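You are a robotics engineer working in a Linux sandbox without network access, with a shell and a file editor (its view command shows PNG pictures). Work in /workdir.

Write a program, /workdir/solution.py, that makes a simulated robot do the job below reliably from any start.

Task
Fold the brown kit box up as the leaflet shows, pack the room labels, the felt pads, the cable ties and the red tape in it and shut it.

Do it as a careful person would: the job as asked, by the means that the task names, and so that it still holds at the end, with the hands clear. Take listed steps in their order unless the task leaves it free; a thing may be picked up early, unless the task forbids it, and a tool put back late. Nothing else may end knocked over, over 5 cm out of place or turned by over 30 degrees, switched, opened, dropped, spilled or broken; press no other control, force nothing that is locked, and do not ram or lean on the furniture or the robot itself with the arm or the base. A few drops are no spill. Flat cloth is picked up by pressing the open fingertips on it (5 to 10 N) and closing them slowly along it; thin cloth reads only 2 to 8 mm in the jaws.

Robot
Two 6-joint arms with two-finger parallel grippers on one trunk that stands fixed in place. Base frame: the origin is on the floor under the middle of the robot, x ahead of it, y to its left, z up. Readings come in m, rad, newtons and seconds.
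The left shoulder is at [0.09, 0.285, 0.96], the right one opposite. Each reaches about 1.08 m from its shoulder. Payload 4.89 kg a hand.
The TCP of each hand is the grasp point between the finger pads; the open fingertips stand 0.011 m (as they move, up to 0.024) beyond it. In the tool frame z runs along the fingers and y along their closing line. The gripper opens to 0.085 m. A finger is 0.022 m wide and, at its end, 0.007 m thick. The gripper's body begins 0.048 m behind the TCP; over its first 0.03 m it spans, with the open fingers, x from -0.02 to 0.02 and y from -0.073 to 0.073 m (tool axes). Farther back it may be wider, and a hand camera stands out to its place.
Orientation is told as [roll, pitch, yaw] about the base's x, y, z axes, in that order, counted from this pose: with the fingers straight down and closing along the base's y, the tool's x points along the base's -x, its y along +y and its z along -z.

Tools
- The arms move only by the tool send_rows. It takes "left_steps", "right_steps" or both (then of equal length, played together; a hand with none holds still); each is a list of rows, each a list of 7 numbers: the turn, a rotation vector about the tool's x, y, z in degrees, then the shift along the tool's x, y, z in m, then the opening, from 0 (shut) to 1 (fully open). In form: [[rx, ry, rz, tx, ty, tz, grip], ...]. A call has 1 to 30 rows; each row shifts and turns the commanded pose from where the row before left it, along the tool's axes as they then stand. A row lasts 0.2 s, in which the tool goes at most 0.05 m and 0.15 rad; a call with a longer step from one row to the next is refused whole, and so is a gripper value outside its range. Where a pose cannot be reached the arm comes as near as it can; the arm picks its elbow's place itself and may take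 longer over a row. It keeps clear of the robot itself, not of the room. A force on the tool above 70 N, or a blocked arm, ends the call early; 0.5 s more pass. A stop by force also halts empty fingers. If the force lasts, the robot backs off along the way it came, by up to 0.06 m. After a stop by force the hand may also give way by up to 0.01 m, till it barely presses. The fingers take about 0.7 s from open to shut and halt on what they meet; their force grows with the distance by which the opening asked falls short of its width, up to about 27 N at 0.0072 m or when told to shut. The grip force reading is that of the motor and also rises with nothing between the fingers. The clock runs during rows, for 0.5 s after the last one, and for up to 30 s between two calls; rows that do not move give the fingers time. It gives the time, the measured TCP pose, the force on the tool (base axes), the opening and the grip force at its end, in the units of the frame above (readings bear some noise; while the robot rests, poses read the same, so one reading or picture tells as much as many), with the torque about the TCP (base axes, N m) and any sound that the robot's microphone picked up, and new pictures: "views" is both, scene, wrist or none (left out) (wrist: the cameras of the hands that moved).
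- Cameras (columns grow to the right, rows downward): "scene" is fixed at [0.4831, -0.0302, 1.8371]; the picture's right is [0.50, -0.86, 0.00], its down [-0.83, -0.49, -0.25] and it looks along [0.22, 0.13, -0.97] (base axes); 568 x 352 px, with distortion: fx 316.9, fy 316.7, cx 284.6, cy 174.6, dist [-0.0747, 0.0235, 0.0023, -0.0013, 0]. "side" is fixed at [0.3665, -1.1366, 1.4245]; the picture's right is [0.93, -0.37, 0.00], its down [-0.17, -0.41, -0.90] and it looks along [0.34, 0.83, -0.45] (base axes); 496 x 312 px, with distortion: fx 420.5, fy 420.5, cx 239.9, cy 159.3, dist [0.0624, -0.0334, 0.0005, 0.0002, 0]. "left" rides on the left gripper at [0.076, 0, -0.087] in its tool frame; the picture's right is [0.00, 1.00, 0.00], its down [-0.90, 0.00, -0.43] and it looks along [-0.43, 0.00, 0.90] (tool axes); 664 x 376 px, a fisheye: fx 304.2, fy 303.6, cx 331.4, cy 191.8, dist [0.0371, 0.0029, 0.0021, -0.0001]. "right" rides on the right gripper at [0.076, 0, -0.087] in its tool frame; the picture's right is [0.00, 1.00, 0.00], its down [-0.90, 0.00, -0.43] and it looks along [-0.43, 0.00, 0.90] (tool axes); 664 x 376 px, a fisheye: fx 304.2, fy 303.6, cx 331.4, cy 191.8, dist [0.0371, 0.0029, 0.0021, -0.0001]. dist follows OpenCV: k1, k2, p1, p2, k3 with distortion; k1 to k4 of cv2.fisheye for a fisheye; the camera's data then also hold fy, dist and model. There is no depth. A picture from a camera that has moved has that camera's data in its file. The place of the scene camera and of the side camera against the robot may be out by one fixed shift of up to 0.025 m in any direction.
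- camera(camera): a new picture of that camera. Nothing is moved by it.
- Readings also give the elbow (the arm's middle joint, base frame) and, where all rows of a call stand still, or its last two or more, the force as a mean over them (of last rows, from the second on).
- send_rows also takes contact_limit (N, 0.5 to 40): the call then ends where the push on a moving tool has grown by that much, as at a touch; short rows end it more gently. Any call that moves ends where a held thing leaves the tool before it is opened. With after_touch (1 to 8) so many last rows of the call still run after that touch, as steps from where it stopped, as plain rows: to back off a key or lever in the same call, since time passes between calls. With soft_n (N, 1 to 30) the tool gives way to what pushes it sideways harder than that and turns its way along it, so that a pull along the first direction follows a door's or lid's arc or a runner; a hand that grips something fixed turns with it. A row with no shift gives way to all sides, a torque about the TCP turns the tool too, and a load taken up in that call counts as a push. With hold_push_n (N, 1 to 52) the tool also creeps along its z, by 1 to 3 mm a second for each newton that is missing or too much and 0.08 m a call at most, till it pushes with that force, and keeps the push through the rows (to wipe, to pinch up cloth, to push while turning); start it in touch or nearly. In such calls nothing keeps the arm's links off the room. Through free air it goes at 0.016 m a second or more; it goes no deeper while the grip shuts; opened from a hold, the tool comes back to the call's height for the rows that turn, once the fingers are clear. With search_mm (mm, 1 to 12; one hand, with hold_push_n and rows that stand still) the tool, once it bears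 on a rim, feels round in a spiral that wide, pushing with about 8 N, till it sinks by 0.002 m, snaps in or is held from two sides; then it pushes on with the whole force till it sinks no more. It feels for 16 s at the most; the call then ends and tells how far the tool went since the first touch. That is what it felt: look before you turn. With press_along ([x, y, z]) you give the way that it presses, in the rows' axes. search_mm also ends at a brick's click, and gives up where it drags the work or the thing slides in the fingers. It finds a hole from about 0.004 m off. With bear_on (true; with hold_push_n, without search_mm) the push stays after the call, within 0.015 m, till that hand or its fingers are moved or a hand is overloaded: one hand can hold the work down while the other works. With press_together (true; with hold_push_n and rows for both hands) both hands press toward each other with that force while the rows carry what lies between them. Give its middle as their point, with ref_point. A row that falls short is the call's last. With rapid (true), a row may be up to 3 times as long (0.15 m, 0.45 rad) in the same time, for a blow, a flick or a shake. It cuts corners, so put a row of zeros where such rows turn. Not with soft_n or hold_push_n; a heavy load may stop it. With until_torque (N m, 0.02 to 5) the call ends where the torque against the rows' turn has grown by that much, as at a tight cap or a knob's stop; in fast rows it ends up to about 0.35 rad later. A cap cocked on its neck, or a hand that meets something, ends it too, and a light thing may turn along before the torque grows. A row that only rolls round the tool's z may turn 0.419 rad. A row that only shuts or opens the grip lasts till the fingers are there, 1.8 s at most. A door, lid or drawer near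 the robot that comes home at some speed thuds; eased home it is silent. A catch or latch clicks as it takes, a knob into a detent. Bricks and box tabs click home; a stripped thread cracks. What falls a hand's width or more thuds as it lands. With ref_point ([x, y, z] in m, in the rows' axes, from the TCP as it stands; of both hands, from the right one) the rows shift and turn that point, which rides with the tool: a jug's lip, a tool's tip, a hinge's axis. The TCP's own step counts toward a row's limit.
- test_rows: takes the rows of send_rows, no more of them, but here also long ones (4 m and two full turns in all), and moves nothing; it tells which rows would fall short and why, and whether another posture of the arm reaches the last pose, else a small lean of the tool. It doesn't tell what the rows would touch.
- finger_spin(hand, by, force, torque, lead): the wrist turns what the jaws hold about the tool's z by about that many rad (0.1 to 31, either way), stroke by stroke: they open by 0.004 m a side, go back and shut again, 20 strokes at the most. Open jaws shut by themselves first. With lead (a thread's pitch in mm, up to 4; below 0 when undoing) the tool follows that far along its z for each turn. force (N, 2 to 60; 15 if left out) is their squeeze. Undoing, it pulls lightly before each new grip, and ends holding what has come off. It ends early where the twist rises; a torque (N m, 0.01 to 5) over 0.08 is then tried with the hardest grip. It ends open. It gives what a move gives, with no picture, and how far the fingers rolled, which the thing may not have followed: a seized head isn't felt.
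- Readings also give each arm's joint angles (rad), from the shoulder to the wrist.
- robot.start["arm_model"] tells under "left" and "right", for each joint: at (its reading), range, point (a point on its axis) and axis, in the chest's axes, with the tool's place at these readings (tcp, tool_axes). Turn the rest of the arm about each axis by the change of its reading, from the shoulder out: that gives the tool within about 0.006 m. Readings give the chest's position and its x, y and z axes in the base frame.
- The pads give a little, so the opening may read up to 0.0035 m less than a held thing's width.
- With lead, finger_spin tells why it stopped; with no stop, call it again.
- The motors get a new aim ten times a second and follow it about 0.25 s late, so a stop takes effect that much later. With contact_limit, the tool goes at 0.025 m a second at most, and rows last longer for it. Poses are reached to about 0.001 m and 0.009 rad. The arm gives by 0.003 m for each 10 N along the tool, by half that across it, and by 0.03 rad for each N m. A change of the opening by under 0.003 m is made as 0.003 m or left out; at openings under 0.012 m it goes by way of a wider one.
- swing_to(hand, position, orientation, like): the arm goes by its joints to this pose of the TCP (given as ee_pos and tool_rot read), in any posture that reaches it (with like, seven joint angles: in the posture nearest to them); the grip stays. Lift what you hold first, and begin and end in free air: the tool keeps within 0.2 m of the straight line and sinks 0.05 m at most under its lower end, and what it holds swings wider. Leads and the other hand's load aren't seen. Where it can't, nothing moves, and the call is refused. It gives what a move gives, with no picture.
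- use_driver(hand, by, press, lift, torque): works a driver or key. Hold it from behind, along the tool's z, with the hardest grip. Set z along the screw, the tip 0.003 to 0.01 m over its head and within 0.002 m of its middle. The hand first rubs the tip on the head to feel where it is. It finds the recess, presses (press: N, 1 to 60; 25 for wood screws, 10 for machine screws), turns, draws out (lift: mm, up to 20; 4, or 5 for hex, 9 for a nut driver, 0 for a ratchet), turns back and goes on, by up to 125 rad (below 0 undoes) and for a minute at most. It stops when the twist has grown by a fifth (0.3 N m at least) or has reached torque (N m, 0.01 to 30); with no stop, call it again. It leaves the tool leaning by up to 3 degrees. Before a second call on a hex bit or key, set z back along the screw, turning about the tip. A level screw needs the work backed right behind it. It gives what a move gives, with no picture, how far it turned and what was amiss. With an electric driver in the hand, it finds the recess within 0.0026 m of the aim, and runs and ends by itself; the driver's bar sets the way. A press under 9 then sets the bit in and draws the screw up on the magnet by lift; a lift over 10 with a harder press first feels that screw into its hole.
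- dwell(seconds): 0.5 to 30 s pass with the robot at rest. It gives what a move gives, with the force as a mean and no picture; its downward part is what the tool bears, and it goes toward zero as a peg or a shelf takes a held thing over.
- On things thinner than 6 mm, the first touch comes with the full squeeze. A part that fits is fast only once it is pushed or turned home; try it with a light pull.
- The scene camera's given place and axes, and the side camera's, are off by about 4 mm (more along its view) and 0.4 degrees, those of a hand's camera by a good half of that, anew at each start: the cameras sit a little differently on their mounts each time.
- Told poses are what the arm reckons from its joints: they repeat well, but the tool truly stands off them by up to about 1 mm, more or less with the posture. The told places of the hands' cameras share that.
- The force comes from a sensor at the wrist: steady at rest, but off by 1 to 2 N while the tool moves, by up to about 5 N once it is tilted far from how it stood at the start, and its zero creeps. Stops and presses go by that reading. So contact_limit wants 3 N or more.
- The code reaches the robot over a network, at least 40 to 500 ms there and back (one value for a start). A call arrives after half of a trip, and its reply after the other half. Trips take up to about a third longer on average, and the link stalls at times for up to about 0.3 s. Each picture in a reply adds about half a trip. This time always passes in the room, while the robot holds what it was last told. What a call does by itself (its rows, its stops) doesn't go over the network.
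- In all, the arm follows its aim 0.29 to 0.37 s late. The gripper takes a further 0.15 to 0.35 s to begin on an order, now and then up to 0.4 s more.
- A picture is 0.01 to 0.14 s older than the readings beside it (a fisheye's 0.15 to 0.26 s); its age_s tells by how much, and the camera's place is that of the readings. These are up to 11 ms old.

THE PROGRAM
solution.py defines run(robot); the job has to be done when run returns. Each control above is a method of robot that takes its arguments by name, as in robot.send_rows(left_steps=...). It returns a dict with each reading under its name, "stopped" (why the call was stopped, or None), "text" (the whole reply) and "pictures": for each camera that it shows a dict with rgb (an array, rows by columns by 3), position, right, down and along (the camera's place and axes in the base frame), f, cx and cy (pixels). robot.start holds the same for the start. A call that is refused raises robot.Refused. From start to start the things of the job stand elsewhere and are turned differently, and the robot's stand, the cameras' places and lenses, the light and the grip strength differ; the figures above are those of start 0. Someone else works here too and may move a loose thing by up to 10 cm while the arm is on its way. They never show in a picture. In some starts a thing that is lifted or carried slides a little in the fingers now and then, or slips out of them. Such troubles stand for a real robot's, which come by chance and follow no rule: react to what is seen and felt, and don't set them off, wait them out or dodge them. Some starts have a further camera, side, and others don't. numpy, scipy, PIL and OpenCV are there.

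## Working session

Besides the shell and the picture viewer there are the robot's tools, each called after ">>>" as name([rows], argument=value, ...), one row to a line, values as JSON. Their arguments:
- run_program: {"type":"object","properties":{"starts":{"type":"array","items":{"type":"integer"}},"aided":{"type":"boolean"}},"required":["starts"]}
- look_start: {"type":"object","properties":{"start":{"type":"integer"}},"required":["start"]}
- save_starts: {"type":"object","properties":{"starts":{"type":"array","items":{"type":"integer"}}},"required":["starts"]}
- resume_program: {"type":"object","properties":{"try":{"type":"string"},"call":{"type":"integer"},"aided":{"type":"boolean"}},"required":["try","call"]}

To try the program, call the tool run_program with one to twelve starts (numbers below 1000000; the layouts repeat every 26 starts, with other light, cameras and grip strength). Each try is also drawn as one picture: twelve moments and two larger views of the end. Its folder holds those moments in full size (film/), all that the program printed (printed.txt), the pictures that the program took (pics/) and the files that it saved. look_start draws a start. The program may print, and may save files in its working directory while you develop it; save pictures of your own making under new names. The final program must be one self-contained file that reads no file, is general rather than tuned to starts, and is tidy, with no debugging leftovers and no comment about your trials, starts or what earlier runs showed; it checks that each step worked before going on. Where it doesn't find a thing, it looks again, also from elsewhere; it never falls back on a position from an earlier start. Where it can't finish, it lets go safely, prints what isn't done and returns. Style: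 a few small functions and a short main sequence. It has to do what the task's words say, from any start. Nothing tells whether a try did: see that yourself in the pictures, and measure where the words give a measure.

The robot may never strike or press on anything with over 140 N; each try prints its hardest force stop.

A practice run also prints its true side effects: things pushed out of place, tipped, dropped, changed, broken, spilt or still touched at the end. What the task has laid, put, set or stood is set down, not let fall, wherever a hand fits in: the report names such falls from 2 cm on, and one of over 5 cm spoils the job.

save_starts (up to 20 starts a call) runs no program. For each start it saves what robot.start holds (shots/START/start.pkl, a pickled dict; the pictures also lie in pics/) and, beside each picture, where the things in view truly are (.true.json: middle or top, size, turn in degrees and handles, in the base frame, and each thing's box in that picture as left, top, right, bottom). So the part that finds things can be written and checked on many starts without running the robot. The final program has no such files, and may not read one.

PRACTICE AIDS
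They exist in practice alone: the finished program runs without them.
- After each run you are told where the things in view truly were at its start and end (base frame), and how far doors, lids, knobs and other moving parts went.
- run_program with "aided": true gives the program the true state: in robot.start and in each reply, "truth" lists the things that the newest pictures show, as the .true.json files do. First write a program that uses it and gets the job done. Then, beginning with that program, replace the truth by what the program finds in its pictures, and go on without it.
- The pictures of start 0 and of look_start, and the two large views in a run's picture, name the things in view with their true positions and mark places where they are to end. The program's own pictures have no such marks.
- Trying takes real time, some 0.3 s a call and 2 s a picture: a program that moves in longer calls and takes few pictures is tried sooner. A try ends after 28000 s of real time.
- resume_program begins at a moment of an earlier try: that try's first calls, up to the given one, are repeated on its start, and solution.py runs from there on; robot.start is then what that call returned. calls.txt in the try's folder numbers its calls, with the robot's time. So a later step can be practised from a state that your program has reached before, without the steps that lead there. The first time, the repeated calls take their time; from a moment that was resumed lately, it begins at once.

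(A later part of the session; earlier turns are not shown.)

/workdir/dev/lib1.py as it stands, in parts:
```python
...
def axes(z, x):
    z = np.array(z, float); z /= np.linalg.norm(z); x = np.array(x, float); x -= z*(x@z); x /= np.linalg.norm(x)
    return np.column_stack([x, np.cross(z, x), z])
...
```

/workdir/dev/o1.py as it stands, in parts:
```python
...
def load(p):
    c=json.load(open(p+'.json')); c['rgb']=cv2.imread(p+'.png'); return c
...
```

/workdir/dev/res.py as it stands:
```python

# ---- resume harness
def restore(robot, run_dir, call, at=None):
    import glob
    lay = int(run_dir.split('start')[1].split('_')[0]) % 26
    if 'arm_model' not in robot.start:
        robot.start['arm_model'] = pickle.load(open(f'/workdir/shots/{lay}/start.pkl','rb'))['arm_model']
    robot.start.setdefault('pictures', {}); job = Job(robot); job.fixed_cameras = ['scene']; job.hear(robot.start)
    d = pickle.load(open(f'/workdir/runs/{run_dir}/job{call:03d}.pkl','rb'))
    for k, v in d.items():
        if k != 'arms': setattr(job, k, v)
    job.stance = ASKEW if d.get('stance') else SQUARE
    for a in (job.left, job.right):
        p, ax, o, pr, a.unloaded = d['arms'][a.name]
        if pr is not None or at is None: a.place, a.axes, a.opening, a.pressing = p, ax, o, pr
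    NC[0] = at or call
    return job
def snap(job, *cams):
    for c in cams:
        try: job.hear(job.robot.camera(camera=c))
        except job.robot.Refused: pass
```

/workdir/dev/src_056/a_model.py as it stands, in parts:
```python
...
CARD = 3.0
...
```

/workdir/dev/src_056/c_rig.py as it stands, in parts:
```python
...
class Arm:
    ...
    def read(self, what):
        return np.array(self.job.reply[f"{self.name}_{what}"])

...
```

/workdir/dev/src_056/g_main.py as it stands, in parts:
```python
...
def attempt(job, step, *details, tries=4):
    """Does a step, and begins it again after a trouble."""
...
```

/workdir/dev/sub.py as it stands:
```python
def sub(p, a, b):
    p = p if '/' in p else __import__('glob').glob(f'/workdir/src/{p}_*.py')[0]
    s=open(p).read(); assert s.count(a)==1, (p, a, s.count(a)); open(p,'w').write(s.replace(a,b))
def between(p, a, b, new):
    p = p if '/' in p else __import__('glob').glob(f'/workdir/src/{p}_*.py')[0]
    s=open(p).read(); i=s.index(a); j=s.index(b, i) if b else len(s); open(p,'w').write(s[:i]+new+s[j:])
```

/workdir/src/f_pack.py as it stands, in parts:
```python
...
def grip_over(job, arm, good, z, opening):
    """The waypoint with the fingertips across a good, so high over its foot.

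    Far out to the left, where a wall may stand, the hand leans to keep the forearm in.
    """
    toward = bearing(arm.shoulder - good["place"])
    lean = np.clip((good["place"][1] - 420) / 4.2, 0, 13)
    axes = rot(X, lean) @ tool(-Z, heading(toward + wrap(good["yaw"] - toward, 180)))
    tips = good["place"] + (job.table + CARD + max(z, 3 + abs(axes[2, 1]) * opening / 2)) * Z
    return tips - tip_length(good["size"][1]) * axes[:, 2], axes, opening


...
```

```bash
cd /workdir; cat src/b_vision.py; python3 - <<'E'
import json
for k in range(26):
    d=json.load(open(f'shots/{k}/pics/000_scene.true.json'))
    d=d if isinstance(d,list) else d.get('things',d)
    g={t['name']:t for t in d}
    print(k, ' '.join('%s:%d,%d/%d'%(n[:3],1000*g[n]['centre'][0],1000*g[n]['centre'][1],g[n]['yaw']) for n in ('room labels','felt pads','cable ties','red tape','goods tray') if n in g))
E
```

```text
# ---------------------------------------------------------------- seeing

def project(picture, points):
    """Pixels and depths of base-frame points in a picture."""
    rays = points - 1000 * np.asarray(picture["position"])
    x, y, z = (rays @ np.asarray(picture[axis]) for axis in ("right", "down", "along"))
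    k = picture.get("dist", np.zeros(5))
    if picture.get("model") == "fisheye":
        radius = np.hypot(x, y) + 1e-9
        angle = np.arctan2(radius, z)
        scale = angle * np.polyval([*k[3::-1], 1], angle ** 2) / radius
        u, v = x * scale, y * scale
    else:
        x, y = x / np.maximum(z, 1), y / np.maximum(z, 1)
        r2 = np.minimum(x * x + y * y, 2)
        scale = np.polyval([k[4], k[1], k[0], 1], r2)
        u = x * scale + 2 * k[2] * x * y + k[3] * (r2 + 2 * x * x)
        v = y * scale + 2 * k[3] * x * y + k[2] * (r2 + 2 * y * y)
    pixels = [picture["f"] * u + picture["cx"], picture.get("fy", picture["f"]) * v + picture["cy"]]
    return np.stack(pixels, -1), z


def sample(image, spots):
    return cv2.remap(np.asarray(image, np.float32), np.asarray(spots, np.float32), None, cv2.INTER_LINEAR)


def enlarge(image):
    return cv2.resize(image.astype(np.float32), None, fx=4, fy=4)


def depth(edge, points):
    """How far points lie inside the table's front edge (its inward bearing and its distance)."""
    return points[..., :2] @ heading(edge[0])[:2] - edge[1]


class View:
    """A picture redrawn as a map of the table's plane, one pixel to the millimetre."""

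    def __init__(self, camera, picture, centre, half, blobs=(), edge=None, tint=None):
        self.camera, self.height = camera, centre[2]
        self.eye = 1000 * np.asarray(picture["position"])
        self.axes = np.column_stack([picture[axis] for axis in ("right", "down", "along")])
        self.corner = np.asarray(centre[:2]) - half
        grid = np.stack(np.meshgrid(*[np.arange(1.5, 2 * half, 4)] * 2), -1) + self.corner
        pixels = enlarge(project(picture, np.dstack([grid, np.full(grid.shape[:2], self.height)]))[0])
        rgb = np.asarray(picture["rgb"], np.float32)
        clear = np.pad(np.ones(np.array(rgb.shape[:2]) - 4, np.uint8), 2)
        for point, radius in blobs:
            pixel, distance = project(picture, point)
            if distance > 20:
                size = picture["f"] * radius / np.linalg.norm(point - self.eye)
                cv2.circle(clear, tuple(int(p) for p in pixel), int(size), 0, -1)
        self.seen = sample(clear, pixels) > 0.5
        self.rgb = cv2.GaussianBlur(sample(rgb, pixels), (0, 0), 1) + 3
        self.tint = self.balance(tint)
        self.sort_colours(enlarge(depth(edge, grid)) > 8 if edge else False)

    def balance(self, tint):
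        """Takes the light's colour out, so that the grey table reads 1. Returns the table's tint."""
        colours = self.rgb[self.seen]
        require(len(colours), "the camera's view is blocked")
        colours = colours[colours[:, 1] >= 0.45 * np.percentile(colours[:, 1], 90)]
        warmth = np.log(colours[:, 0] / colours[:, 2])
        if tint is not None and (greyish := abs(warmth - tint) < 0.2).sum() > 500:
            colours, warmth = colours[greyish], warmth[greyish]
        low, high = np.percentile(warmth, [10, 45])
        grey = np.median(colours[(warmth >= low) & (warmth <= high)], axis=0)
        self.rgb /= grey
        return np.log(grey[0] / grey[2])

    def sort_colours(self, on_table):
        """Tells the card from the grey table and from the redder, darker floor."""
        red, green, blue = self.rgb.transpose(2, 0, 1)
        self.hue = cv2.cvtColor(cv2.GaussianBlur(self.rgb, (0, 0), 1), cv2.COLOR_RGB2HSV)[..., 0].copy()
        self.brown, warmth = red - blue, np.log(red / blue)
        brownish = self.seen & (warmth > 0.3) & (red > 0.2)
        self.card = brownish & (self.hue > np.where(on_table, 20, 27)) & (self.hue < 41)
        self.table = self.seen & (abs(warmth) < 0.25) & (green > 0.4)
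        self.ground = self.table | brownish & ~self.card & (self.hue < 26)
        self.evidence = (self.card & (on_table | (green > 0.45))).astype(np.float32) - self.ground

    def spots(self, points, state):
        """Where base-frame points show on the map, given how the camera sits on its mount."""
        mount = np.array([state.get((self.camera, i), 0.0) for i in range(6)])
        rays = points - self.eye - self.axes @ mount[:3]
        rays = rays + np.cross(self.axes @ np.radians(mount[3:]), rays)
        return self.eye[:2] + rays[..., :2] * (self.height - self.eye[2]) / rays[..., 2:] - self.corner

    def cover(self, solids, state):
        """The part of the map that convex solids cover."""
        mask = np.zeros(self.seen.shape, np.uint8)
        for solid in solids:
            hull = cv2.convexHull(np.round(8 * self.spots(solid, state)).astype(np.int32))
            cv2.fillConvexPoly(mask, hull, 1, shift=3)
        return mask


def outline_matches(view, state, reach):
    """Points on the box's expected outline, each with the card's edge found across it."""
    solids, first, rows = box_solids(state), 0, []
    spots = view.spots(np.vstack(solids), state)
    for solid in solids:
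        hull = first + cv2.convexHull(spots[first:first + len(solid)].astype(np.float32), returnPoints=False)[:, 0]
        first += len(solid)
        for i, j in zip(hull, np.roll(hull, -1)):
            length = np.linalg.norm(spots[j] - spots[i])
            rows += [(i, j, d / length) for d in np.arange(4, length - 3, 5)]
    i, j, t = (np.array(column) for column in zip(*rows))
    point = spots[i] + (spots[j] - spots[i]) * t[:, None]
    normal = (spots[j] - spots[i]) @ [[0, -1], [1, 0]]
    normal /= np.linalg.norm(normal, axis=1)[:, None]
    steps = np.arange(-reach - 4, reach + 5)
    across = point[:, None] + normal[:, None] * steps[:, None]
    covered = sample(view.cover(solids, state), across)[:, reach + 6:reach + 12].max(1) > 0.5
    brown, card, ground = (sample(layer, across) for layer in (view.brown, view.card, view.ground))
    drop = (brown[:, 3:-5] - brown[:, 5:-3]) * (card[:, :-8] > 0.5) * (ground[:, 8:] > 0.5)
    weight = np.maximum(drop - 0.5 * drop.max(1, keepdims=True), 0)
    weight *= abs(steps[4:-4] - steps[4:-4][drop.argmax(1), None]) <= 3
    keep = ~covered & (drop.max(1) > 0.03)
    found = (weight @ steps[4:-4])[keep] / weight.sum(1)[keep] + (point * normal).sum(1)[keep]
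    return i[keep], j[keep], t[keep, None], normal[keep], found


def fit_box(views, state, freedom, reaches=(14, 8, 4, 4)):
    """Fits the values named in freedom (with their spreads) to the card's outline in the views."""
    keys, spread = list(freedom), np.array(list(freedom.values()), float)
    prior = np.array([state.get(key, 0.0) for key in keys])

    def trial(change):
        return {**state, **dict(zip(keys, prior + change * spread))}

    def misses(change, matches):
        now = trial(change)
        corners, parts = np.vstack(box_solids(now)), []
        for view, (i, j, t, normal, found) in zip(views, matches):
            spots = view.spots(corners, now)
            parts.append(((spots[i] + (spots[j] - spots[i]) * t) * normal).sum(1) - found)
        return np.concatenate(parts)

    def costs(change, matches, slack):
        return np.concatenate([change, slack * np.arctan(misses(change, matches) / slack)])

    change = np.zeros(len(keys))
    for reach in reaches:
        matches = [outline_matches(view, trial(change), reach) for view in views]
        change = least_squares(costs, change, max_nfev=8, args=(matches, reach / 2)).x
    return trial(change), int((abs(misses(change, matches)) < 1.5).sum())


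def search_box(view, state, yaws):
    """The box's place on a map, roughly: its shape is tried everywhere at each yaw."""
    def shrink(image):
        return cv2.resize(image.astype(np.float32), None, fx=0.25, fy=0.25, interpolation=cv2.INTER_AREA)

    evidence, best = np.pad(shrink(view.evidence), 60), (-np.inf, state)
    for yaw in yaws:
        turned = {**state, "yaw": yaw}
        inside = shrink(view.cover(box_solids(turned), turned))
        around = cv2.dilate(inside, np.ones((11, 11))) - inside
        shape = inside / inside.sum() - around / around.sum()
        left, top, width, height = cv2.boundingRect((shape != 0).astype(np.uint8))
        scores = cv2.matchTemplate(evidence, shape[top:top + height, left:left + width], cv2.TM_CCORR)
        _, score, _, (column, row) = cv2.minMaxLoc(scores)
        if score > best[0]:
            best = score, {**turned, "x": state["x"] + 4 * (column - 60 - left), "y": state["y"] + 4 * (row - 60 - top)}
    return best


def scan_fold(view, state, name):
    """The fold angle of one panel that explains the map best, to about ten degrees."""
    def score(angle):
        trial = {**state, name: angle}
        return (view.evidence * view.cover(box_solids(trial), trial)).sum() - 2 * abs(angle - state.get(name, 0))

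    return max([state.get(name, 0), *range(0, 101, 10)], key=score)


def find_edge(views, state):
    """The table's front edge: the line before the box where the grey top begins."""
    centre, layers = np.array([state["x"], state["y"]]), []
    for view in views:
        clear = cv2.dilate(view.cover(box_solids(state), state), np.ones((15, 15))) == 0
        layers.append((view, view.table & clear, view.seen & ~view.table & clear))
    inward, sideways = np.meshgrid(np.arange(-320, 0, 2.0), np.arange(-420, 421, 10.0))

    def contrast(angle):
        points = centre + np.dstack([inward, sideways, 0 * inward]) @ rot(Z, angle).T[:, :2]
        points, total = np.dstack([points, np.full(inward.shape, state["z"])]), 0
        for view, table, beyond in layers:
            spots = view.spots(points, state)
            total = total + (sample(table, spots)[:, 4:] * sample(beyond, spots)[:, :-4]).sum(0)
        total = np.convolve(total, np.ones(4), "same")
        return total.max(), angle, centre @ heading(angle)[:2] + inward[0, total.argmax()] + 3

    rough = max(contrast(bearing(centre) + turn) for turn in range(-50, 51, 2))
    return max(contrast(rough[1] + turn) for turn in np.arange(-2, 2.1, 0.5))[1:]


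def good_solid(name, size, x, y, yaw, floor):
    """The corners of a good that lies on a floor; the tape is a ring."""
    if name == "red tape" and size[0] == size[1]:
        corners = [(*heading(a)[:2], z) for a in range(0, 360, 20) for z in (0, 2)]
    else:
        corners = [(a, b, z) for a in (-1, 1) for b in (-1, 1) for z in (0, 2)]
    return np.array(corners) * size / 2 @ rot(Z, yaw).T + (x, y, floor)


def fit_good(view, state, name, size, hull):
    """How well a good of this size explains a coloured patch, and where it then lies."""
    def overlap(pose):
        solid = good_solid(name, size, *pose, state["z"] + CARD)
        shape = cv2.convexHull(view.spots(solid, state).astype(np.float32))
        shared = cv2.intersectConvexConvex(shape, hull)[0]
        return shared / (cv2.contourArea(shape) + cv2.contourArea(hull) - shared)

    middle, sides, angle = cv2.minAreaRect(hull)
    lift = (CARD + size[2] / 2) / (view.eye[2] - view.height)
    middle = (1 - lift) * (middle + view.corner) + lift * view.eye[:2]
    guess = np.array([*middle, angle + 90 * (sides[0] < sides[1])])
    simplex = np.vstack([guess, guess + np.diag([3, 3, 6])])
    best = minimize(lambda pose: -overlap(pose), guess, method="Nelder-Mead", options={"initial_simplex": simplex, "xatol": 0.1})
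    return {"name": name, "fit": -best.fun, "place": np.array([*best.x[:2], 0]), "yaw": best.x[2], "size": size}


def colour_patches(view, hue, hue_range, least_chroma):
    """Convex outlines of the patches of a colour, also of those that print or glare cuts apart."""
    chroma = np.ptp(view.rgb, axis=2)
    mask = view.seen & (abs(wrap(view.hue - hue)) < hue_range) & (chroma > np.maximum(least_chroma, 0.17 * view.rgb.max(2)))
    mask = cv2.morphologyEx(mask.astype(np.uint8), cv2.MORPH_OPEN, np.ones((3, 3)))
    points = np.argwhere(mask)[:, ::-1].astype(np.float32)
    for gap in (9, 31, 61):
        groups = cv2.connectedComponents(cv2.dilate(mask, np.ones((gap, gap))))[1][mask > 0]
        for group in np.unique(groups):
            hull = cv2.convexHull(points[groups == group])
            if 500 < cv2.contourArea(hull) < 9000:
                yield hull


def find_good(job, view, name):
    """The patch on the table that is most like the good, lying on any of its faces."""
    (length, width, height), *colour = GOODS[name]
    found = []
    for hull in colour_patches(view, *colour):
        for size, doubt in (((length, width, height), 0), ((length, height, width), 0.1), ((width, height, length), 0.1)):
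            good = fit_good(view, job.state, name, size, hull)
            near = np.linalg.norm((good["place"] - job.point((0, 0, 0)))[:2]) < 660
            if good["fit"] - doubt > 0.55 and near and depth(job.edge, good["place"]) > 0:
                found.append({**good, "fit": good["fit"] - doubt})
    return max(found, key=lambda good: good["fit"], default=None)

0 roo:895,310/-87 fel:828,255/-95 cab:700,295/-88 red:767,320/-90 goo:800,285/-90
1 roo:890,394/-89 fel:821,341/-97 cab:694,386/-90 red:762,408/-92
2 roo:864,357/-81 fel:803,295/-89 cab:672,322/-82 red:736,353/-84 goo:772,322/-84
3 roo:696,-392/145 fel:694,-305/137 cab:804,-229/144 red:782,-297/142
4 roo:889,337/-93 fel:816,289/-101 cab:693,341/-94 red:762,359/-96
5 roo:870,344/-86 fel:804,287/-94 cab:676,324/-87 red:742,351/-89 goo:776,317/-89
6 roo:702,484/11 fel:765,425/3 cab:743,293/10 red:709,356/8 goo:739,393/8
7 roo:878,352/-88 fel:810,298/-96 cab:683,341/-89 red:751,364/-91 goo:783,329/-91
8 roo:895,310/-87 fel:828,255/-95 cab:700,295/-88 red:767,320/-90
9 roo:869,396/-90 fel:799,345/-98 cab:674,392/-91 red:742,413/-93 goo:773,377/-93
10 roo:879,352/-80 fel:820,288/-88 cab:688,312/-81 red:751,345/-83 goo:788,315/-83
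11 roo:859,338/-84 fel:795,279/-92 cab:665,313/-85 red:731,341/-87
12 roo:792,481/1 fel:844,412/-7 cab:799,285/0 red:776,353/-2
13 roo:933,397/-84 fel:869,338/-92 cab:739,371/-85 red:804,399/-87 goo:839,366/-87
14 roo:895,310/-87 fel:828,255/-95 cab:700,295/-88 red:767,320/-90 goo:800,285/-90
15 roo:883,338/-82 fel:822,277/-90 cab:691,306/-83 red:755,337/-85 goo:791,305/-85
16 roo:777,510/-10 fel:815,432/-18 cab:746,317/-11 red:738,388/-13 goo:779,412/-13
17 roo:853,402/-81 fel:792,340/-89 cab:660,366/-82 red:724,398/-84 goo:761,367/-84
18 roo:853,346/-80 fel:793,284/-88 cab:661,308/-81 red:725,341/-83 goo:761,310/-83
19 roo:885,350/-88 fel:817,296/-96 cab:690,337/-89 red:757,361/-91 goo:790,326/-91
20 roo:895,410/-87 fel:828,355/-95 cab:700,395/-88 red:767,420/-90 goo:800,385/-90
21 roo:913,394/-79 fel:855,330/-87 cab:722,352/-80 red:785,386/-82
22 roo:895,310/-87 fel:828,255/-95 cab:700,295/-88 red:767,320/-90 goo:800,285/-90
23 roo:895,310/-87 fel:828,255/-95 cab:700,295/-88 red:767,320/-90 goo:800,285/-90
24 roo:810,-403/-127 fel:724,-402/-135 cab:652,-289/-128 red:719,-313/-130
25 roo:781,250/-166 fel:714,305/-174 cab:729,439/-167 red:766,378/-169 goo:738,339/-169
```

```bash
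cd /workdir; cp -r src dev/src_057; cat > /tmp/e.py <<'E'
exec(open('dev/sub.py').read())
sub('f','''    lean = np.clip((good["place"][1] - 420) / 4.2, 0, 13)''','''    lean = np.clip((good["place"][1] - 420) / 4.2, 0, 12)''')
sub('f','''    tips = good["place"] + (job.table + CARD + max(z, 3 + abs(axes[2, 1]) * opening / 2)) * Z
''','''    tips = good["place"] + (job.table + CARD + z) * Z + lean / 6 * Y
''')
E
python3 /tmp/e.py; cat > dev/r1.py <<'E'
def run(robot):
    job = restore(robot, '057_start214', 245, 244)
    job.goods['room labels'] = job.goods.get('room labels')
    for name in ('room labels',):
        attempt(job, pack, name)
E
python3 -c "
import pickle;d=pickle.load(open('runs/057_start214/job245.pkl','rb'));print(d['goods'].keys(), d['table'], d['lifted'])"; dev/mk dev/res.py dev/r1.py; for r in 206 217; do grep -A6 -B3 TROUBLE runs/057_start$r/log.txt; done; dev/mv 057_start206 274 283 XX; dev/mv 057_start217 258 268 XX
```

```text
dict_keys(['room labels', 'cable ties', 'felt pads', 'red tape']) 739.7152700630477 set()
  v37 r  err [ 0.3 -0.5  0.4] BW=34/43 LID=26/18
c275 t817 pack felt pads
  v38 felt pads (55, 45, 20) fit 0.97 box [ -84.4 -191.7] [-0.2 -0.1] 0.12700895131041534 0
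  TROUBLE c280 Trouble('the felt pads is not between the fingers')
c282 t835 pack felt pads
  v40 felt pads (55, 45, 20) fit 0.97 box [ -92.1 -235.9] [ 0.5 -0. ] -0.0945105169888052 0
  v42 felt pads (55, 45, 20) fit 0.97 box [ -86.6 -220.5] [-0.3 -0.1] -0.36050304215478945 0
  v44 felt pads (55, 45, 20) fit 0.96 box [ -81.2 -200.3] [-0.4 -1.8] -0.2224503291011075 0
  v45 felt pads (55, 45, 20) fit 0.93 box [-37.5  28. ] [-0.7  0.2] -0.9695433206834991 0
c314 t914 pack red tape
  v36 room labels (70, 45, 18) fit 0.93 box [38.9 28.8] [-0.8  0.4] 0.05278912879020936 0
c260 t810 pack cable ties
  v37 cable ties (80, 30, 18) fit 0.97 box [  38.2 -437.7] [ 0.5 -0.2] 0.029634603229226286 0
  TROUBLE c265 Trouble('the cable ties is not between the fingers')
c267 t829 pack cable ties
  v39 cable ties (80, 30, 18) fit 0.97 box [ -41.6 -423.4] [0.2 0.1] 0.09896552222676291 0
  v40 cable ties (80, 30, 18) fit 0.88 box [ 39.5 -28. ] [-2.1  0.2] 0.08823690687700037 0
c279 t856 check_goods
  v41 l  err [ 0.7 -0.4  0.5] BW=29/42 LID=29/17
c281 t860 shut_lid
c274 t817 r look:642 e [1 0 -1] F [1. -0.3 0.3] w0.0 g25 K2 529,-479,741 135.0 0
c276 t822 r hover:1211 e [1 0 0] F [0.1 0.1 -0.1] w69.2 g0 K2 529,-479,741 135.0 0
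c278 t825 r carry_good:1238 e [0 0 0] F [0.5 -0.3 -0.1] w66.4 g0 K2 529,-479,741 135.0 0
c279 t828 r carry_good:1239 e [0 0 0] F [0.5 -0.5 0.1] w66.4 g0 K2 529,-479,741 135.0 0
c280 t831 r carry_good:1241 e [0 0 0] F [0.3 -0.3 0.2] w0.0 g20 K2 529,-479,741 135.0 0
c281 t833 r let_go:1295 e [0 0 0] F [0.2 -0.3 0.2] w30.0 g0 K2 529,-479,741 135.0 0
c282 t835 r let_go:1296 e [0 0 0] F [0.3 -0.1 -0.6] w30.0 g0 K2 529,-479,741 135.0 0
c283 t837 r hover:1211 e [0 0 0] F [0.2 0.1 0. ] w68.8 g0 K2 529,-479,741 135.0 0
c258 t807 l carry_good:1248 e [0 0 0] F [-0.3 0.3 -0.6] w54.0 g0 K2 71,-046,741 179.0 0
c259 t810 l hover:1211 e [0 0 0] F [-0.6 0.1 -1. ] w68.8 g0 K2 71,-046,741 179.0 0
c261 t815 l hover:1211 e [1 0 1] F [-0.4 0. -0.7] w54.0 g0 K2 71,-046,741 179.0 0
c263 t818 l carry_good:1238 e [0 1 1] F [-0.4 0.2 -0.1] w54.0 g0 K2 71,-046,741 179.0 0
c264 t822 l carry_good:1239 e [0 0 0] F [-0.4 0.5 -0.3] w54.0 g0 K2 71,-046,741 179.0 0
c265 t825 l carry_good:1241 e [0 0 0] F [-0.2 0.6 -0.5] w0.0 g24 K2 71,-046,741 179.0 0
c266 t827 l let_go:1295 e [0 0 0] F [-0.2 0.8 -0.5] w30.1 g0 K2 71,-046,741 179.0 0
c267 t829 l let_go:1296 e [0 0 0] F [-0.6 0.2 -1. ] w30.1 g0 K2 71,-046,741 179.0 0
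c268 t831 l hover:1211 e [0 0 0] F [-0.5 0.5 -1. ] w54.0 g0 K2 71,-046,741 179.0 0
```

```bash
cd /workdir; cat > dev/r1.py <<'E'
def run(robot):
    job = restore(robot, '057_start214', 245)
    for name in ('room labels', 'cable ties'):
        attempt(job, pack, name)
E
dev/mk dev/res.py dev/r1.py
```

```text
(no output)
```

>>> resume_program(try="057_start214", call=245, aided=true)

```text
start 214: the program ran to its end; ended at 759 s after 22 calls; force stops 0; side effects: none; picture: runs/058_start214/film.png
truly, at the start (base frame, m): brown kit box middle [0.823, -0.036, 0.741], turned 156.0 degrees; room labels middle [0.702, 0.484, 0.753], turned 11.0 degrees; brown kit box inside top [0.823, -0.037, 0.743], turned 156.0 degrees; felt pads middle [0.765, 0.425, 0.754], turned 3.0 degrees; cable ties middle [0.743, 0.293, 0.753], turned 10.0 degrees; red tape middle [0.709, 0.356, 0.753], turned 8.0 degrees; brown kit box right back ear middle [0.664, -0.089, 0.741], turned to 0.0 degrees (shut 90.0, open 0.0); brown kit box right lid wing middle [0.628, -0.198, 0.741], turned to 0.0 degrees (shut 90.0, open 0.0); brown kit box right side middle [0.71, 0.014, 0.741], turned to 0.0 degrees (shut 90.0, open 0.0); goods tray middle [0.739, 0.393, 0.746], turned 8.0 degrees; brown kit box back wall middle [0.777, -0.141, 0.741], turned to -0.0 degrees (shut 90.0, open 0.0); brown kit box right front ear middle [0.755, 0.117, 0.741], turned to -0.0 degrees (shut 90.0, open 0.0); brown kit box lid middle [0.733, -0.24, 0.741], turned to 0.0 degrees (shut 90.0, open 0.0); brown kit box lid flap middle [0.691, -0.336, 0.741], turned to 0.0 degrees (shut 90.0, open 0.0); brown kit box front wall middle [0.869, 0.069, 0.741], turned to -0.0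 degrees (shut 90.0, open 0.0)
truly, at the end (base frame, m): brown kit box middle [0.706, -0.035, 0.741], turned 180.0 degrees; room labels middle [0.668, -0.066, 0.752], turned -1.0 degrees; brown kit box inside top [0.706, -0.037, 0.743], turned 180.0 degrees; felt pads middle [0.748, -0.063, 0.753], turned 0.0 degrees; cable ties middle [0.667, -0.008, 0.752], turned -1.0 degrees; red tape middle [0.741, -0.002, 0.752], turned -15.0 degrees; brown kit box wall top middle [0.707, 0.048, 0.797], turned to 88.4 degrees (shut 90.0, open 0.0); brown kit box right front ear middle [0.639, 0.049, 0.769], turned to 89.6 degrees (shut 90.0, open 0.0); brown kit box right side middle [0.609, -0.034, 0.769], turned to 89.2 degrees (shut 90.0, open 0.0); brown kit box inner wall middle [0.707, 0.045, 0.77], turned to 90.8 degrees (shut 90.0, open 0.0); brown kit box front wall middle [0.707, 0.052, 0.769], turned to 89.5 degrees (shut 90.0, open 0.0); brown kit box right back ear middle [0.638, -0.12, 0.769], turned to 85.7 degrees (shut 90.0, open 0.0); brown kit box left front ear middle [0.774, 0.048, 0.769], turned to 89.6 degrees (shut 90.0, open 0.0); brown kit box left side middle [0.803, -0.036, 0.769], turned to 89.2 degrees (shut 90.0, open 0.0); brown kit box back wall middle [0.706, -0.142, 0.76], turned to 41.7 degrees (shut 90.0, open 0.0); brown kit box right lid wing middle [0.614, -0.188, 0.862], turned to 91.2 degrees (shut 90.0, open 0.0)
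truly, parts that move: brown kit box right back ear turns from 90 (shut) to 0 (open) degrees: 0 at the start, -27 to 147.3 on the way, 85.7 at the end; brown kit box right lid wing turns from 90 (shut) to 0 (open) degrees: 0 at the start, 0 to 152.9 on the way, 91.2 at the end; brown kit box right side turns from 90 (shut) to 0 (open) degrees: 0 at the start, 0 to 146 on the way, 89.2 at the end; brown kit box back wall turns from 90 (shut) to 0 (open) degrees: -0 at the start, -0.1 to 85.7 on the way, 41.7 at the end; brown kit box right front ear turns from 90 (shut) to 0 (open) degrees: -0 at the start, -27 to 148.3 on the way, 89.6 at the end; brown kit box lid turns from 90 (shut) to 0 (open) degrees: 0 at the start, -1.4 to 36.7 on the way, 17.1 at the end; brown kit box lid flap turns from 90 (shut) to 0 (open) degrees: 0 at the start, -0.5 to 107.6 on the way, 57.7 at the end; brown kit box front wall turns from 90 (shut) to 0 (open) degrees: -0 at the start, -0.1 to 90.7 on the way, 89.5 at the end
```

```bash
cd /workdir; dev/mv 058_start214 243 283 XX; cat runs/058_start214/log.txt
```

```text
c246 t713 l hover:1211 e [1 0 1] F [1.1 -0.2 0. ] w69.5 g0 K2 706,-035,741 180.0 0
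c248 t715 l carry_good:1238 e [0 0 0] F [1. -0.2 0.5] w66.5 g0 K2 706,-035,741 180.0 0
c249 t719 l carry_good:1239 e [0 0 -1] F [0.2 -0.4 0.2] w66.5 g0 K2 706,-035,741 180.0 0
c250 t721 l carry_good:1241 e [0 0 0] F [1.4 0.1 2.7] w46.7 g27 K2 706,-035,741 180.0 0
c251 t726 l carry_good:1245 e [-1 0 1] F [0.1 -0.5 -0.4] w46.7 g26 K2 706,-035,741 180.0 0
c252 t728 l carry_good:1246 e [0 0 0] F [-0.4 -0.6 0.6] w46.7 g27 K2 706,-035,741 180.0 0
c253 t731 l carry_good:1248 e [0 0 0] F [-0.1 -0.2 -0.9] w54.8 g0 K2 706,-035,741 180.0 0
c254 t733 l hover:1211 e [0 0 0] F [-0.1 -0.7 -0.5] w69.5 g0 K2 706,-035,741 180.0 0
c256 t737 l hover:1211 e [1 0 1] F [-0.4 -0.1 0.2] w41.5 g0 K2 706,-035,741 180.0 0
c258 t740 l hover:1211 e [0 0 0] F [-0.5 0.1 -0.2] w53.5 g0 K2 706,-035,741 180.0 0
c260 t742 l carry_good:1238 e [0 0 1] F [0.8 0.2 0. ] w53.5 g0 K2 706,-035,741 180.0 0
c261 t745 l carry_good:1239 e [0 0 0] F [-0.4 -0.5 -0.2] w53.5 g0 K2 706,-035,741 180.0 0
c262 t748 l carry_good:1241 e [0 0 0] F [0. 0.1 0.6] w29.5 g27 K2 706,-035,741 180.0 0
c263 t751 l carry_good:1245 e [0 0 0] F [-0.5 -0.4 -0.2] w29.5 g26 K2 706,-035,741 180.0 0
c264 t754 l carry_good:1246 e [-1 0 1] F [0.5 -0.6 1.4] w29.5 g28 K2 706,-035,741 180.0 0
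c265 t756 l carry_good:1248 e [-1 0 0] F [-0.6 0. -0.1] w39.5 g0 K2 706,-035,741 180.0 0
c266 t759 l hover:1211 e [-1 0 0] F [0. -0.2 -0.9] w54.5 g0 K2 706,-035,741 180.0 0
c245 t708 pack room labels
  v1 room labels (70, 45, 18) fit 0.97 box [   6.8 -519.3] [-0. -1.] -0.8364763490134806 0
  v2 room labels (70, 45, 18) fit 0.92 box [38.3 31.1] [-1.2 -1.2] 1.0035207250256235 0
c255 t733 pack cable ties
  v4 cable ties (80, 30, 18) fit 0.95 box [ -34.3 -331.8] [-0.1 -0.8] 0.5311316966221824 0
  v5 cable ties (80, 30, 18) fit 0.90 box [ 40.6 -27. ] [-2.1 -1. ] 1.0759588882527282 0
```

```bash
cd /workdir; cat src/e_fold.py; cat src/[a-z]_*.py > solution.py; python3 -m pyflakes solution.py 2>&1 | head; awk 'length>130' solution.py | wc -l
```

```text
# ---------------------------------------------------------------- holding and placing

def hold(job, arm, station):
    """Presses the card on the table with shut fingers that lean away from the work."""
    spot, lean, _ = job.stance.holds[station]
    camera = 180 if np.hypot(*lean) < 0.7 else 50
    leans = [rot(Z, turn) @ (*lean, 0) for turn in (0, 15, -15, 30, -30, 45, -45)]
    options = [tool(lean - Z, rot(Z, camera) @ lean) for lean in leans]
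    axes = max(options, key=lambda axes: min(arm.spare_reach(*job.at((*spot, 130), axes)[:2]), 25))
    arm.travel(job.at((*spot, 130), axes))
    arm.move([job.at((*spot, 17), axes)] + stay(3))
    arm.unloaded = arm.force()
    require(arm.move([job.at((*spot, -7), axes)], step=3, contact_limit=4), "nothing to hold on to")
    arm.pressing = job.point((*spot, 0))
    arm.bear_down()


def home(job, station):
    """The box's working place and yaw: near the edge, where both hands reach, and clear of the goods."""
    inward, along = heading(job.edge[0]), heading(job.edge[0] + 90)
    goods = [good["place"] @ along for good in job.goods.values() if good]
    farthest, gap = job.stance.sideways
    sideways = min([farthest] + [place - gap for place in goods if place > 150])
    distance = job.stance.holds[station].distance
    if not distance:
        return inward * min(735, job.edge[1] + 114) + along * sideways, job.edge[0] + 180
    sideways -= job.left.shoulder @ along
    ray = along * sideways + inward * np.sqrt(distance ** 2 - sideways ** 2)
    return job.left.shoulder + ray, bearing(ray) - 90


def is_placed(job, station):
    place, yaw = home(job, station)
    slack = 10 if job.stance.holds[station].distance else 16
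    return np.linalg.norm((job.point((0, 0, 0)) - place)[:2]) < slack and abs(wrap(job.state["yaw"] - yaw)) < 5


def carry_box(job, arm, place, yaw):
    """Takes the box by a standing side and slides it to a new place. It makes wide turns away from the goods."""
    def on_side(x, z, opening=0):
        return job.at((SIGN[job.stance.handle] * x, 0, z), tool(-Z, Y), opening)

    arm.travel(on_side(104, 110, 70))
    arm.move([on_side(104, 25, 70), on_side(96.5, 18, 40)] + stay(2))
    arm.move([on_side(96.5, 14)] + stay(5))
    require(1.5 < arm.width() < 6, "the side is not between the fingers")
    detour = heading(job.edge[0] - 90) * (90 if abs(wrap(yaw - job.state["yaw"])) > 40 else 0)
    job.state.update(x=place[0], y=place[1], yaw=yaw)
    goal = on_side(96.5, 15)
    arm.move([(goal[0] + detour, *goal[1:]), goal] + stay(1), step=10, turn=2.3)
    arm.move([on_side(100, 20, 60)] + stay(3) + [on_side(100, 110, 60)])


def drag_blank(job, arm, shift):
    """Draws the flat blank along under two fingertips."""
    axes = tool(-Z, Y)
    arm.travel(job.at((30, 60, 14), axes, 85))
    require(arm.move([job.at((30, 60, -8), axes, 85)], step=3, contact_limit=4), "the blank was not felt")
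    start = arm.place - 2 * Z
    arm.move([(start, None, None), (start + shift, None, None)] + stay(1), step=10)
    arm.back_out()


def prepare(job, station):
    """Has the box in its place, held by one hand and freshly seen. Returns the other hand."""
    name, y = STATIONS[station]
    arm, spot = getattr(job, name), job.stance.holds[station].spot
    holder = job.other(arm)
    for _ in range(5):
        look(job, arm, y)
        if station != "first" and not is_placed(job, station):
            park(job, job.left)
            carry_box(job, job.right, *home(job, station))
        elif spot and (holder.pressing is None or np.linalg.norm(holder.pressing - job.point((*spot, 0))) > 15):
            hold(job, holder, station)
        else:
            return arm
    raise Trouble("the box won't stay in its place")


# ---------------------------------------------------------------- folding

class Flap:
    """Waypoints for the outer one of two open fingers at a flap of the flat blank."""

    def __init__(self, job, foot, outward, length, camera_side):
        self.job, self.foot, self.outward, self.length = job, np.array([*foot, 0]), outward, length
        self.axes = tool(-Z - 0.05 * outward, camera_side)

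    def at(self, out, z, opening=85):
        return self.job.at(self.foot + out * self.outward + z * Z, self.axes, opening, self.outward)

    def arc(self, angle, short, dz=0, opening=85):
        """On the circle that the flap sweeps, so much short of its edge."""
        out, up, _ = (self.length - short) * heading(angle)
        return self.at(out, CARD / 2 + up + dz, opening)

    def behind(self, angle, opening=85):
        """On the flap's outer face."""
        out, up, _ = (self.length - 9.5) * heading(angle) + CARD / 2 * heading(angle - 90)
        return self.at(out, CARD / 2 + up, opening)

    def lift(self, arm):
        """Presses the pad against the cut edge and carries the edge up to 60 degrees."""
        edge = self.length
        arm.travel(self.at(edge + 8, 12))
        zero = arm.force()
        way = [self.at(edge + 7, 4)] + [self.at(edge + out, -3) for out in (6, 3, -1.5, -6)] + stay(3)
        way += [self.at(edge - 6, 3), self.at(edge - 6, 10)] + [self.arc(angle, 6, -2) for angle in range(18, 61, 6)]
        arm.move(way + stay(2))
        require(np.linalg.norm(arm.force() - zero) > 3, "the edge did not come up")

    def slide_under(self, arm):
        """Gets under a flap that stands off the table already, and takes it to 60 degrees."""
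        arm.travel(self.at(self.length + 8, 30))
        way = [self.at(self.length + 8, 5), self.at(self.length - 12, 5)]
        arm.move(way + [self.behind(angle) for angle in (20, 35, 50, 60)], step=20)

    def pick_up(self, arm, *folds):
        if sum(self.job.state.get(name, 0) for name in folds) < 12:
            self.lift(arm)
        else:
            self.slide_under(arm)

    def push_over(self, arm, top, seconds, narrow=35):
        """Folds the flap on to an angle, keeps it there for the crease to set, and eases it back."""
        angles = np.linspace(70, top, 14)
        arm.move([self.behind(angle, np.interp(angle, [80, 130], [85, narrow])) for angle in angles] + stay(2))
        if seconds:
            self.job.dwell(seconds)
        out = self.length * heading(top / 2)[0] + 12
        way = [self.behind(angle, narrow) for angle in np.linspace(top, top / 2, 7)]
        arm.move(way + [self.at(out, 55, narrow), self.at(out, 110, narrow)])

    def take(self, arm, name, wall):
        """Creases the flap at a wall's end, lets it spring half open and takes it by its faces, upright."""
        edge = self.length
        self.pick_up(arm, name, wall)
        self.job.expect(36, name)
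        arm.move([self.arc(angle, 4, -1) for angle in (68, 76, 84)] + stay(2))
        arm.move([self.arc(angle, 1, -1) for angle in (70, 55, 40)] + [self.at(edge + 9, 45)], step=15)
        self.axes = tool(-Z, self.axes[:, 0])
        way = [(1.07, 0.21, 70), (0.8, 0.21, 60), (0.45, 0.36, 40), (0.18, 0.45, 15), (0.05, 0.46, 0)]
        arm.move([self.at(1.07 * edge, 45, 70)] + stay(2) + [self.at(o * edge, z * edge, w) for o, z, w in way] + stay(4), step=10)
        require(1.5 < arm.width() < 6, "the flap is not between the fingers")

    def take_in_the_air(self, arm):
        """Takes a flap that hangs over the table's edge by its faces, and turns it upright."""
        def holding(angle, opening=0, back=0):
            out, up, _ = heading(angle)
            along = out * self.outward + up * Z
            tcp = self.foot + (1 + back) * self.outward + CARD * Z + (21 + tip_length(0)) * along
            return self.job.point(tcp), self.job.direction(tool(-along, self.axes[:, 0])), opening

        arm.travel(holding(25, 85, 50))
        arm.move([holding(25, 85)] + stay(2) + stay(6, 0), step=15)
        require(1.5 < arm.width() < 6, "the flap is not between the fingers")
        arm.move([holding(angle) for angle in range(30, 91, 5)] + stay(2))


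def stand_flap(job, name, station, flap, top, least, seconds=10, narrow=35):
    """Folds a flap past upright until it stays at the least angle or more."""
    for extra in (0, 6, 12):
        arm = prepare(job, station)
        flap.pick_up(arm, name)
        flap.push_over(arm, top + extra, seconds, narrow)
        job.expect(0.58 * top if seconds else 0.5 * top, name)
        look(job, arm, STATIONS[station][1], [name])
        if job.state[name] >= least:
            return
    require(job.state[name] >= least - 6, f"the {name} does not stay up")


def way_into_reach(job):
    """The shift that brings the blank into reach, and its first side off the table's edge, where no finger gets at it."""
    if job.stance is ASKEW:
        spot = job.point((*ASKEW.holds["first"].spot, 0))
        return heading(bearing(job.left.shoulder - spot)) * max(job.left.distance(spot) - 1025, 0)
    distance = depth(job.edge, job.point((0, 0, 0))) + job.edge[1]
    inside = depth(job.edge, job.point((151, 50, 0)))
    return -heading(job.edge[0]) * (distance - 810 if distance > 850 else (inside + 30) * (abs(inside) < 15))


def draw_near(job):
    for _ in range(5):
        look(job, job.right, STATIONS["first"][1])
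        shift = way_into_reach(job)
        if job.state.get(f"{job.stance.handle} side", 0) > 12 or np.linalg.norm(shift) < 14:
            return
        park(job, job.left)
        drag_blank(job, job.right, shift / 0.66)


def fold_side(job, side):
    first = side == job.stance.handle
    if first:
        draw_near(job)
    flap = Flap(job, (SIGN[side] * 96.5, 50), SIGN[side] * X, 54.5, Y)
    stand_flap(job, f"{side} side", "first" if first else "back", flap, 155, 83)


def fold_ear(job, side, end):
    """Sweeps an ear round with the outer finger, then squeezes it toward its side."""
    name, mirror = f"{side} {end} ear", np.array([SIGN[side], SIGN[end], 1])
    arm, axes = prepare(job, end), tool(-Z, Y * mirror)

    def sweep(angle, opening=85, z=17):
        corner = (96.5, 83.2, z) + min(48 - angle / 5, 42) * heading(angle + 90) + CARD / 2 * heading(angle)
        return job.at(mirror * (corner + 11 * Y), axes, opening, X * mirror)

    def squeeze(x, y, opening, z=17):
        return job.at(mirror * (x, y, z), axes, opening, -X * mirror)

    arm.travel(sweep(-50, z=100))
    arm.move([sweep(-50)] + stay(1) + [sweep(angle) for angle in range(-20, 101, 8)] + stay(1))
    arm.move([sweep(100, opening) for opening in (65, 45, 25, 0)] + stay(2) + [squeeze(62, 101, 0)] + stay(1))
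    arm.move([squeeze(64, 101, 28), squeeze(66, 101, 56)] + stay(3), step=12)
    require(arm.width() > 52, "the fingers did not open")
    arm.move([squeeze(66, 84, 56), squeeze(74, 58, 44), squeeze(72, 58, 26)] + stay(2), step=12)
    job.dwell(8)
    arm.move([squeeze(70, 58, 42), squeeze(66, 58, 54)] + stay(2))
    arm.move([squeeze(66, 104, 54), squeeze(62, 104, 54, 100)], step=20)
    job.expect(87, name)
    look(job, arm, STATIONS[end][1], [name])
    require(job.state[name] > 45, f"the {name} did not stay in")
    job.expect(87, name)
    job.set_folds.add(name)


def swing_wall(job, arm, outward, radius, grip, angles, lean=0):
    """Carries a wall round its hinge by the flap at its end, which the fingers hold upright."""
    way = []
    for angle in angles:
        axes = rot(np.cross(outward, Z), lean * angle) @ DOWN
        out, up, _ = radius * heading(angle)
        way.append(job.at((86.5 + out) * outward + (CARD / 2 + up) * Z - grip * axes[:, 2], axes))
    arm.move(way + stay(2))
    require(arm.width() > 1.5, "the flap has slipped from the fingers")


def raise_front_wall(job):
    arm = prepare(job, "wall")
    handle = Flap(job, (0, -145), -Y, 56, X)
    if depth(job.edge, job.point((0, -145, 0))) < -60:
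        handle.take_in_the_air(arm)
    else:
        handle.take(arm, "inner wall", "front wall")
    swing_wall(job, arm, -Y, 60.5, 19, range(6, 91, 6), 1 / 6)
    swing_wall(job, arm, -Y, 60.5, 17, (75, 60, 50), 1 / 6)
    arm.move(stay(4, 50) + [(arm.place + 70 * Z, None, None)], step=15)
    job.state.update({"front wall": 42, "wall top": 5, "inner wall": 36})
    look(job, arm, STATIONS["front"][1], ["front wall"])
    require(job.state["front wall"] > 25, "the front wall fell back")


def roll_front_wall(job):
    """Rolls the inner wall over the ears: one fingertip leads it round, the other backs the wall."""
    arm = prepare(job, "front")

    def fingertips(inner, outer):
        span = np.subtract(inner, outer)
        return job.at((0, *inner), rot(X, bearing(span)) @ DOWN, np.linalg.norm(span), Y)

    inner = [(-125, 82), (-95, 85), (-70, 80), (-49, 68), (-47, 58), (-50, 41), (-55, 34), (-62, 29), (-70, 25), (-78, 24), (-83, 24)]
    outer = [(-175, 40), (-145, 38), (-115, 37), (-89, 39), (-88, 41), (-88, 38), (-88, 34), (-88, 29), (-88, 25), (-88, 24), (-83, 24)]
    arm.travel(fingertips((-165, 76), (-212, 37)))
    for pair in zip(inner, outer):
        arm.move([fingertips(*pair)] + stay(2), step=8)
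    arm.move(stay(2))
    require(7 < arm.width() < 13, "the inner wall is not down")
    seat_tabs(job, arm)
    job.expect(90, "front wall", "wall top", "inner wall")
    look(job, arm, STATIONS["front"][1], ["front wall"])
    require(job.state["front wall"] > 80, "the tabs are not in their slots")
    job.set_folds |= {"front wall", "wall top", "inner wall", "right side", "left side"}
    job.expect(90, *job.set_folds)


def seat_tabs(job, arm):
    """Presses the rolled wall down with the knuckles, while the pads keep the tabs over their slots."""
    def astride(z, opening, lean=46):
        side = SIGN[job.stance.handle]
        return job.at((-10 * side, -83, z), rot(Y, lean * side) @ DOWN, opening)

    job.heard = ""
    job.follow(arm, Y)
    arm.move(stay(5, 14) + [astride(27, 14, 20), astride(30, 14), astride(16, 14)] + stay(2))
    arm.move([astride(16, 8.8)] + stay(4))
    for z in np.arange(10, -20, -2.5):
        job.follow(arm, Y)
        arm.move([astride(z, 8.8)] + stay(3))
        push = arm.force()[2]
        if push > 30 and job.heard.count("click") < 2:
            arm.move(stay(4, 0) + stay(5, 8.8))
        if push > 50:
            break
    job.dwell(8)
    arm.move([astride(12, 8.8)] + stay(2) + [astride(15, 14)] + stay(4))
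    arm.move([astride(30, 14), astride(30, 30)] + stay(3) + [astride(30, 30, 0), astride(130, 30, 0)])


def raise_back_wall(job):
    """Folds the back wall up with the lid on it, and lays the lid back down for its own flaps."""
    arm = prepare(job, "raise")
    handle = Flap(job, (0, 304.5), Y, 44.5, X)
    handle.take(arm, "flap", "back wall")
    swing_wall(job, arm, Y, 220, 14, range(6, 91, 6))
    swing_wall(job, arm, Y, 220, 13, range(84, -1, -6))
    hold(job, job.other(arm), "lid")
    arm.move(stay(4, 55) + [(arm.place + 100 * Z, None, None)])
    job.expect(52, "flap")


def fold_wing(job, side):
    flap = Flap(job, (SIGN[side] * 92, 262), SIGN[side] * X, 47, Y if job.stance is SQUARE else -Y)
    stand_flap(job, f"{side} wing", "lid", flap, 157, 85)


def fold_flap(job):
    """The flap keeps some of its spring: that is what holds the lid shut."""
    stand_flap(job, "flap", "lid", Flap(job, (0, 304.5), Y, 44.5, X), 105, 40, seconds=0, narrow=60)

python3.13: No module named pyflakes
4
```

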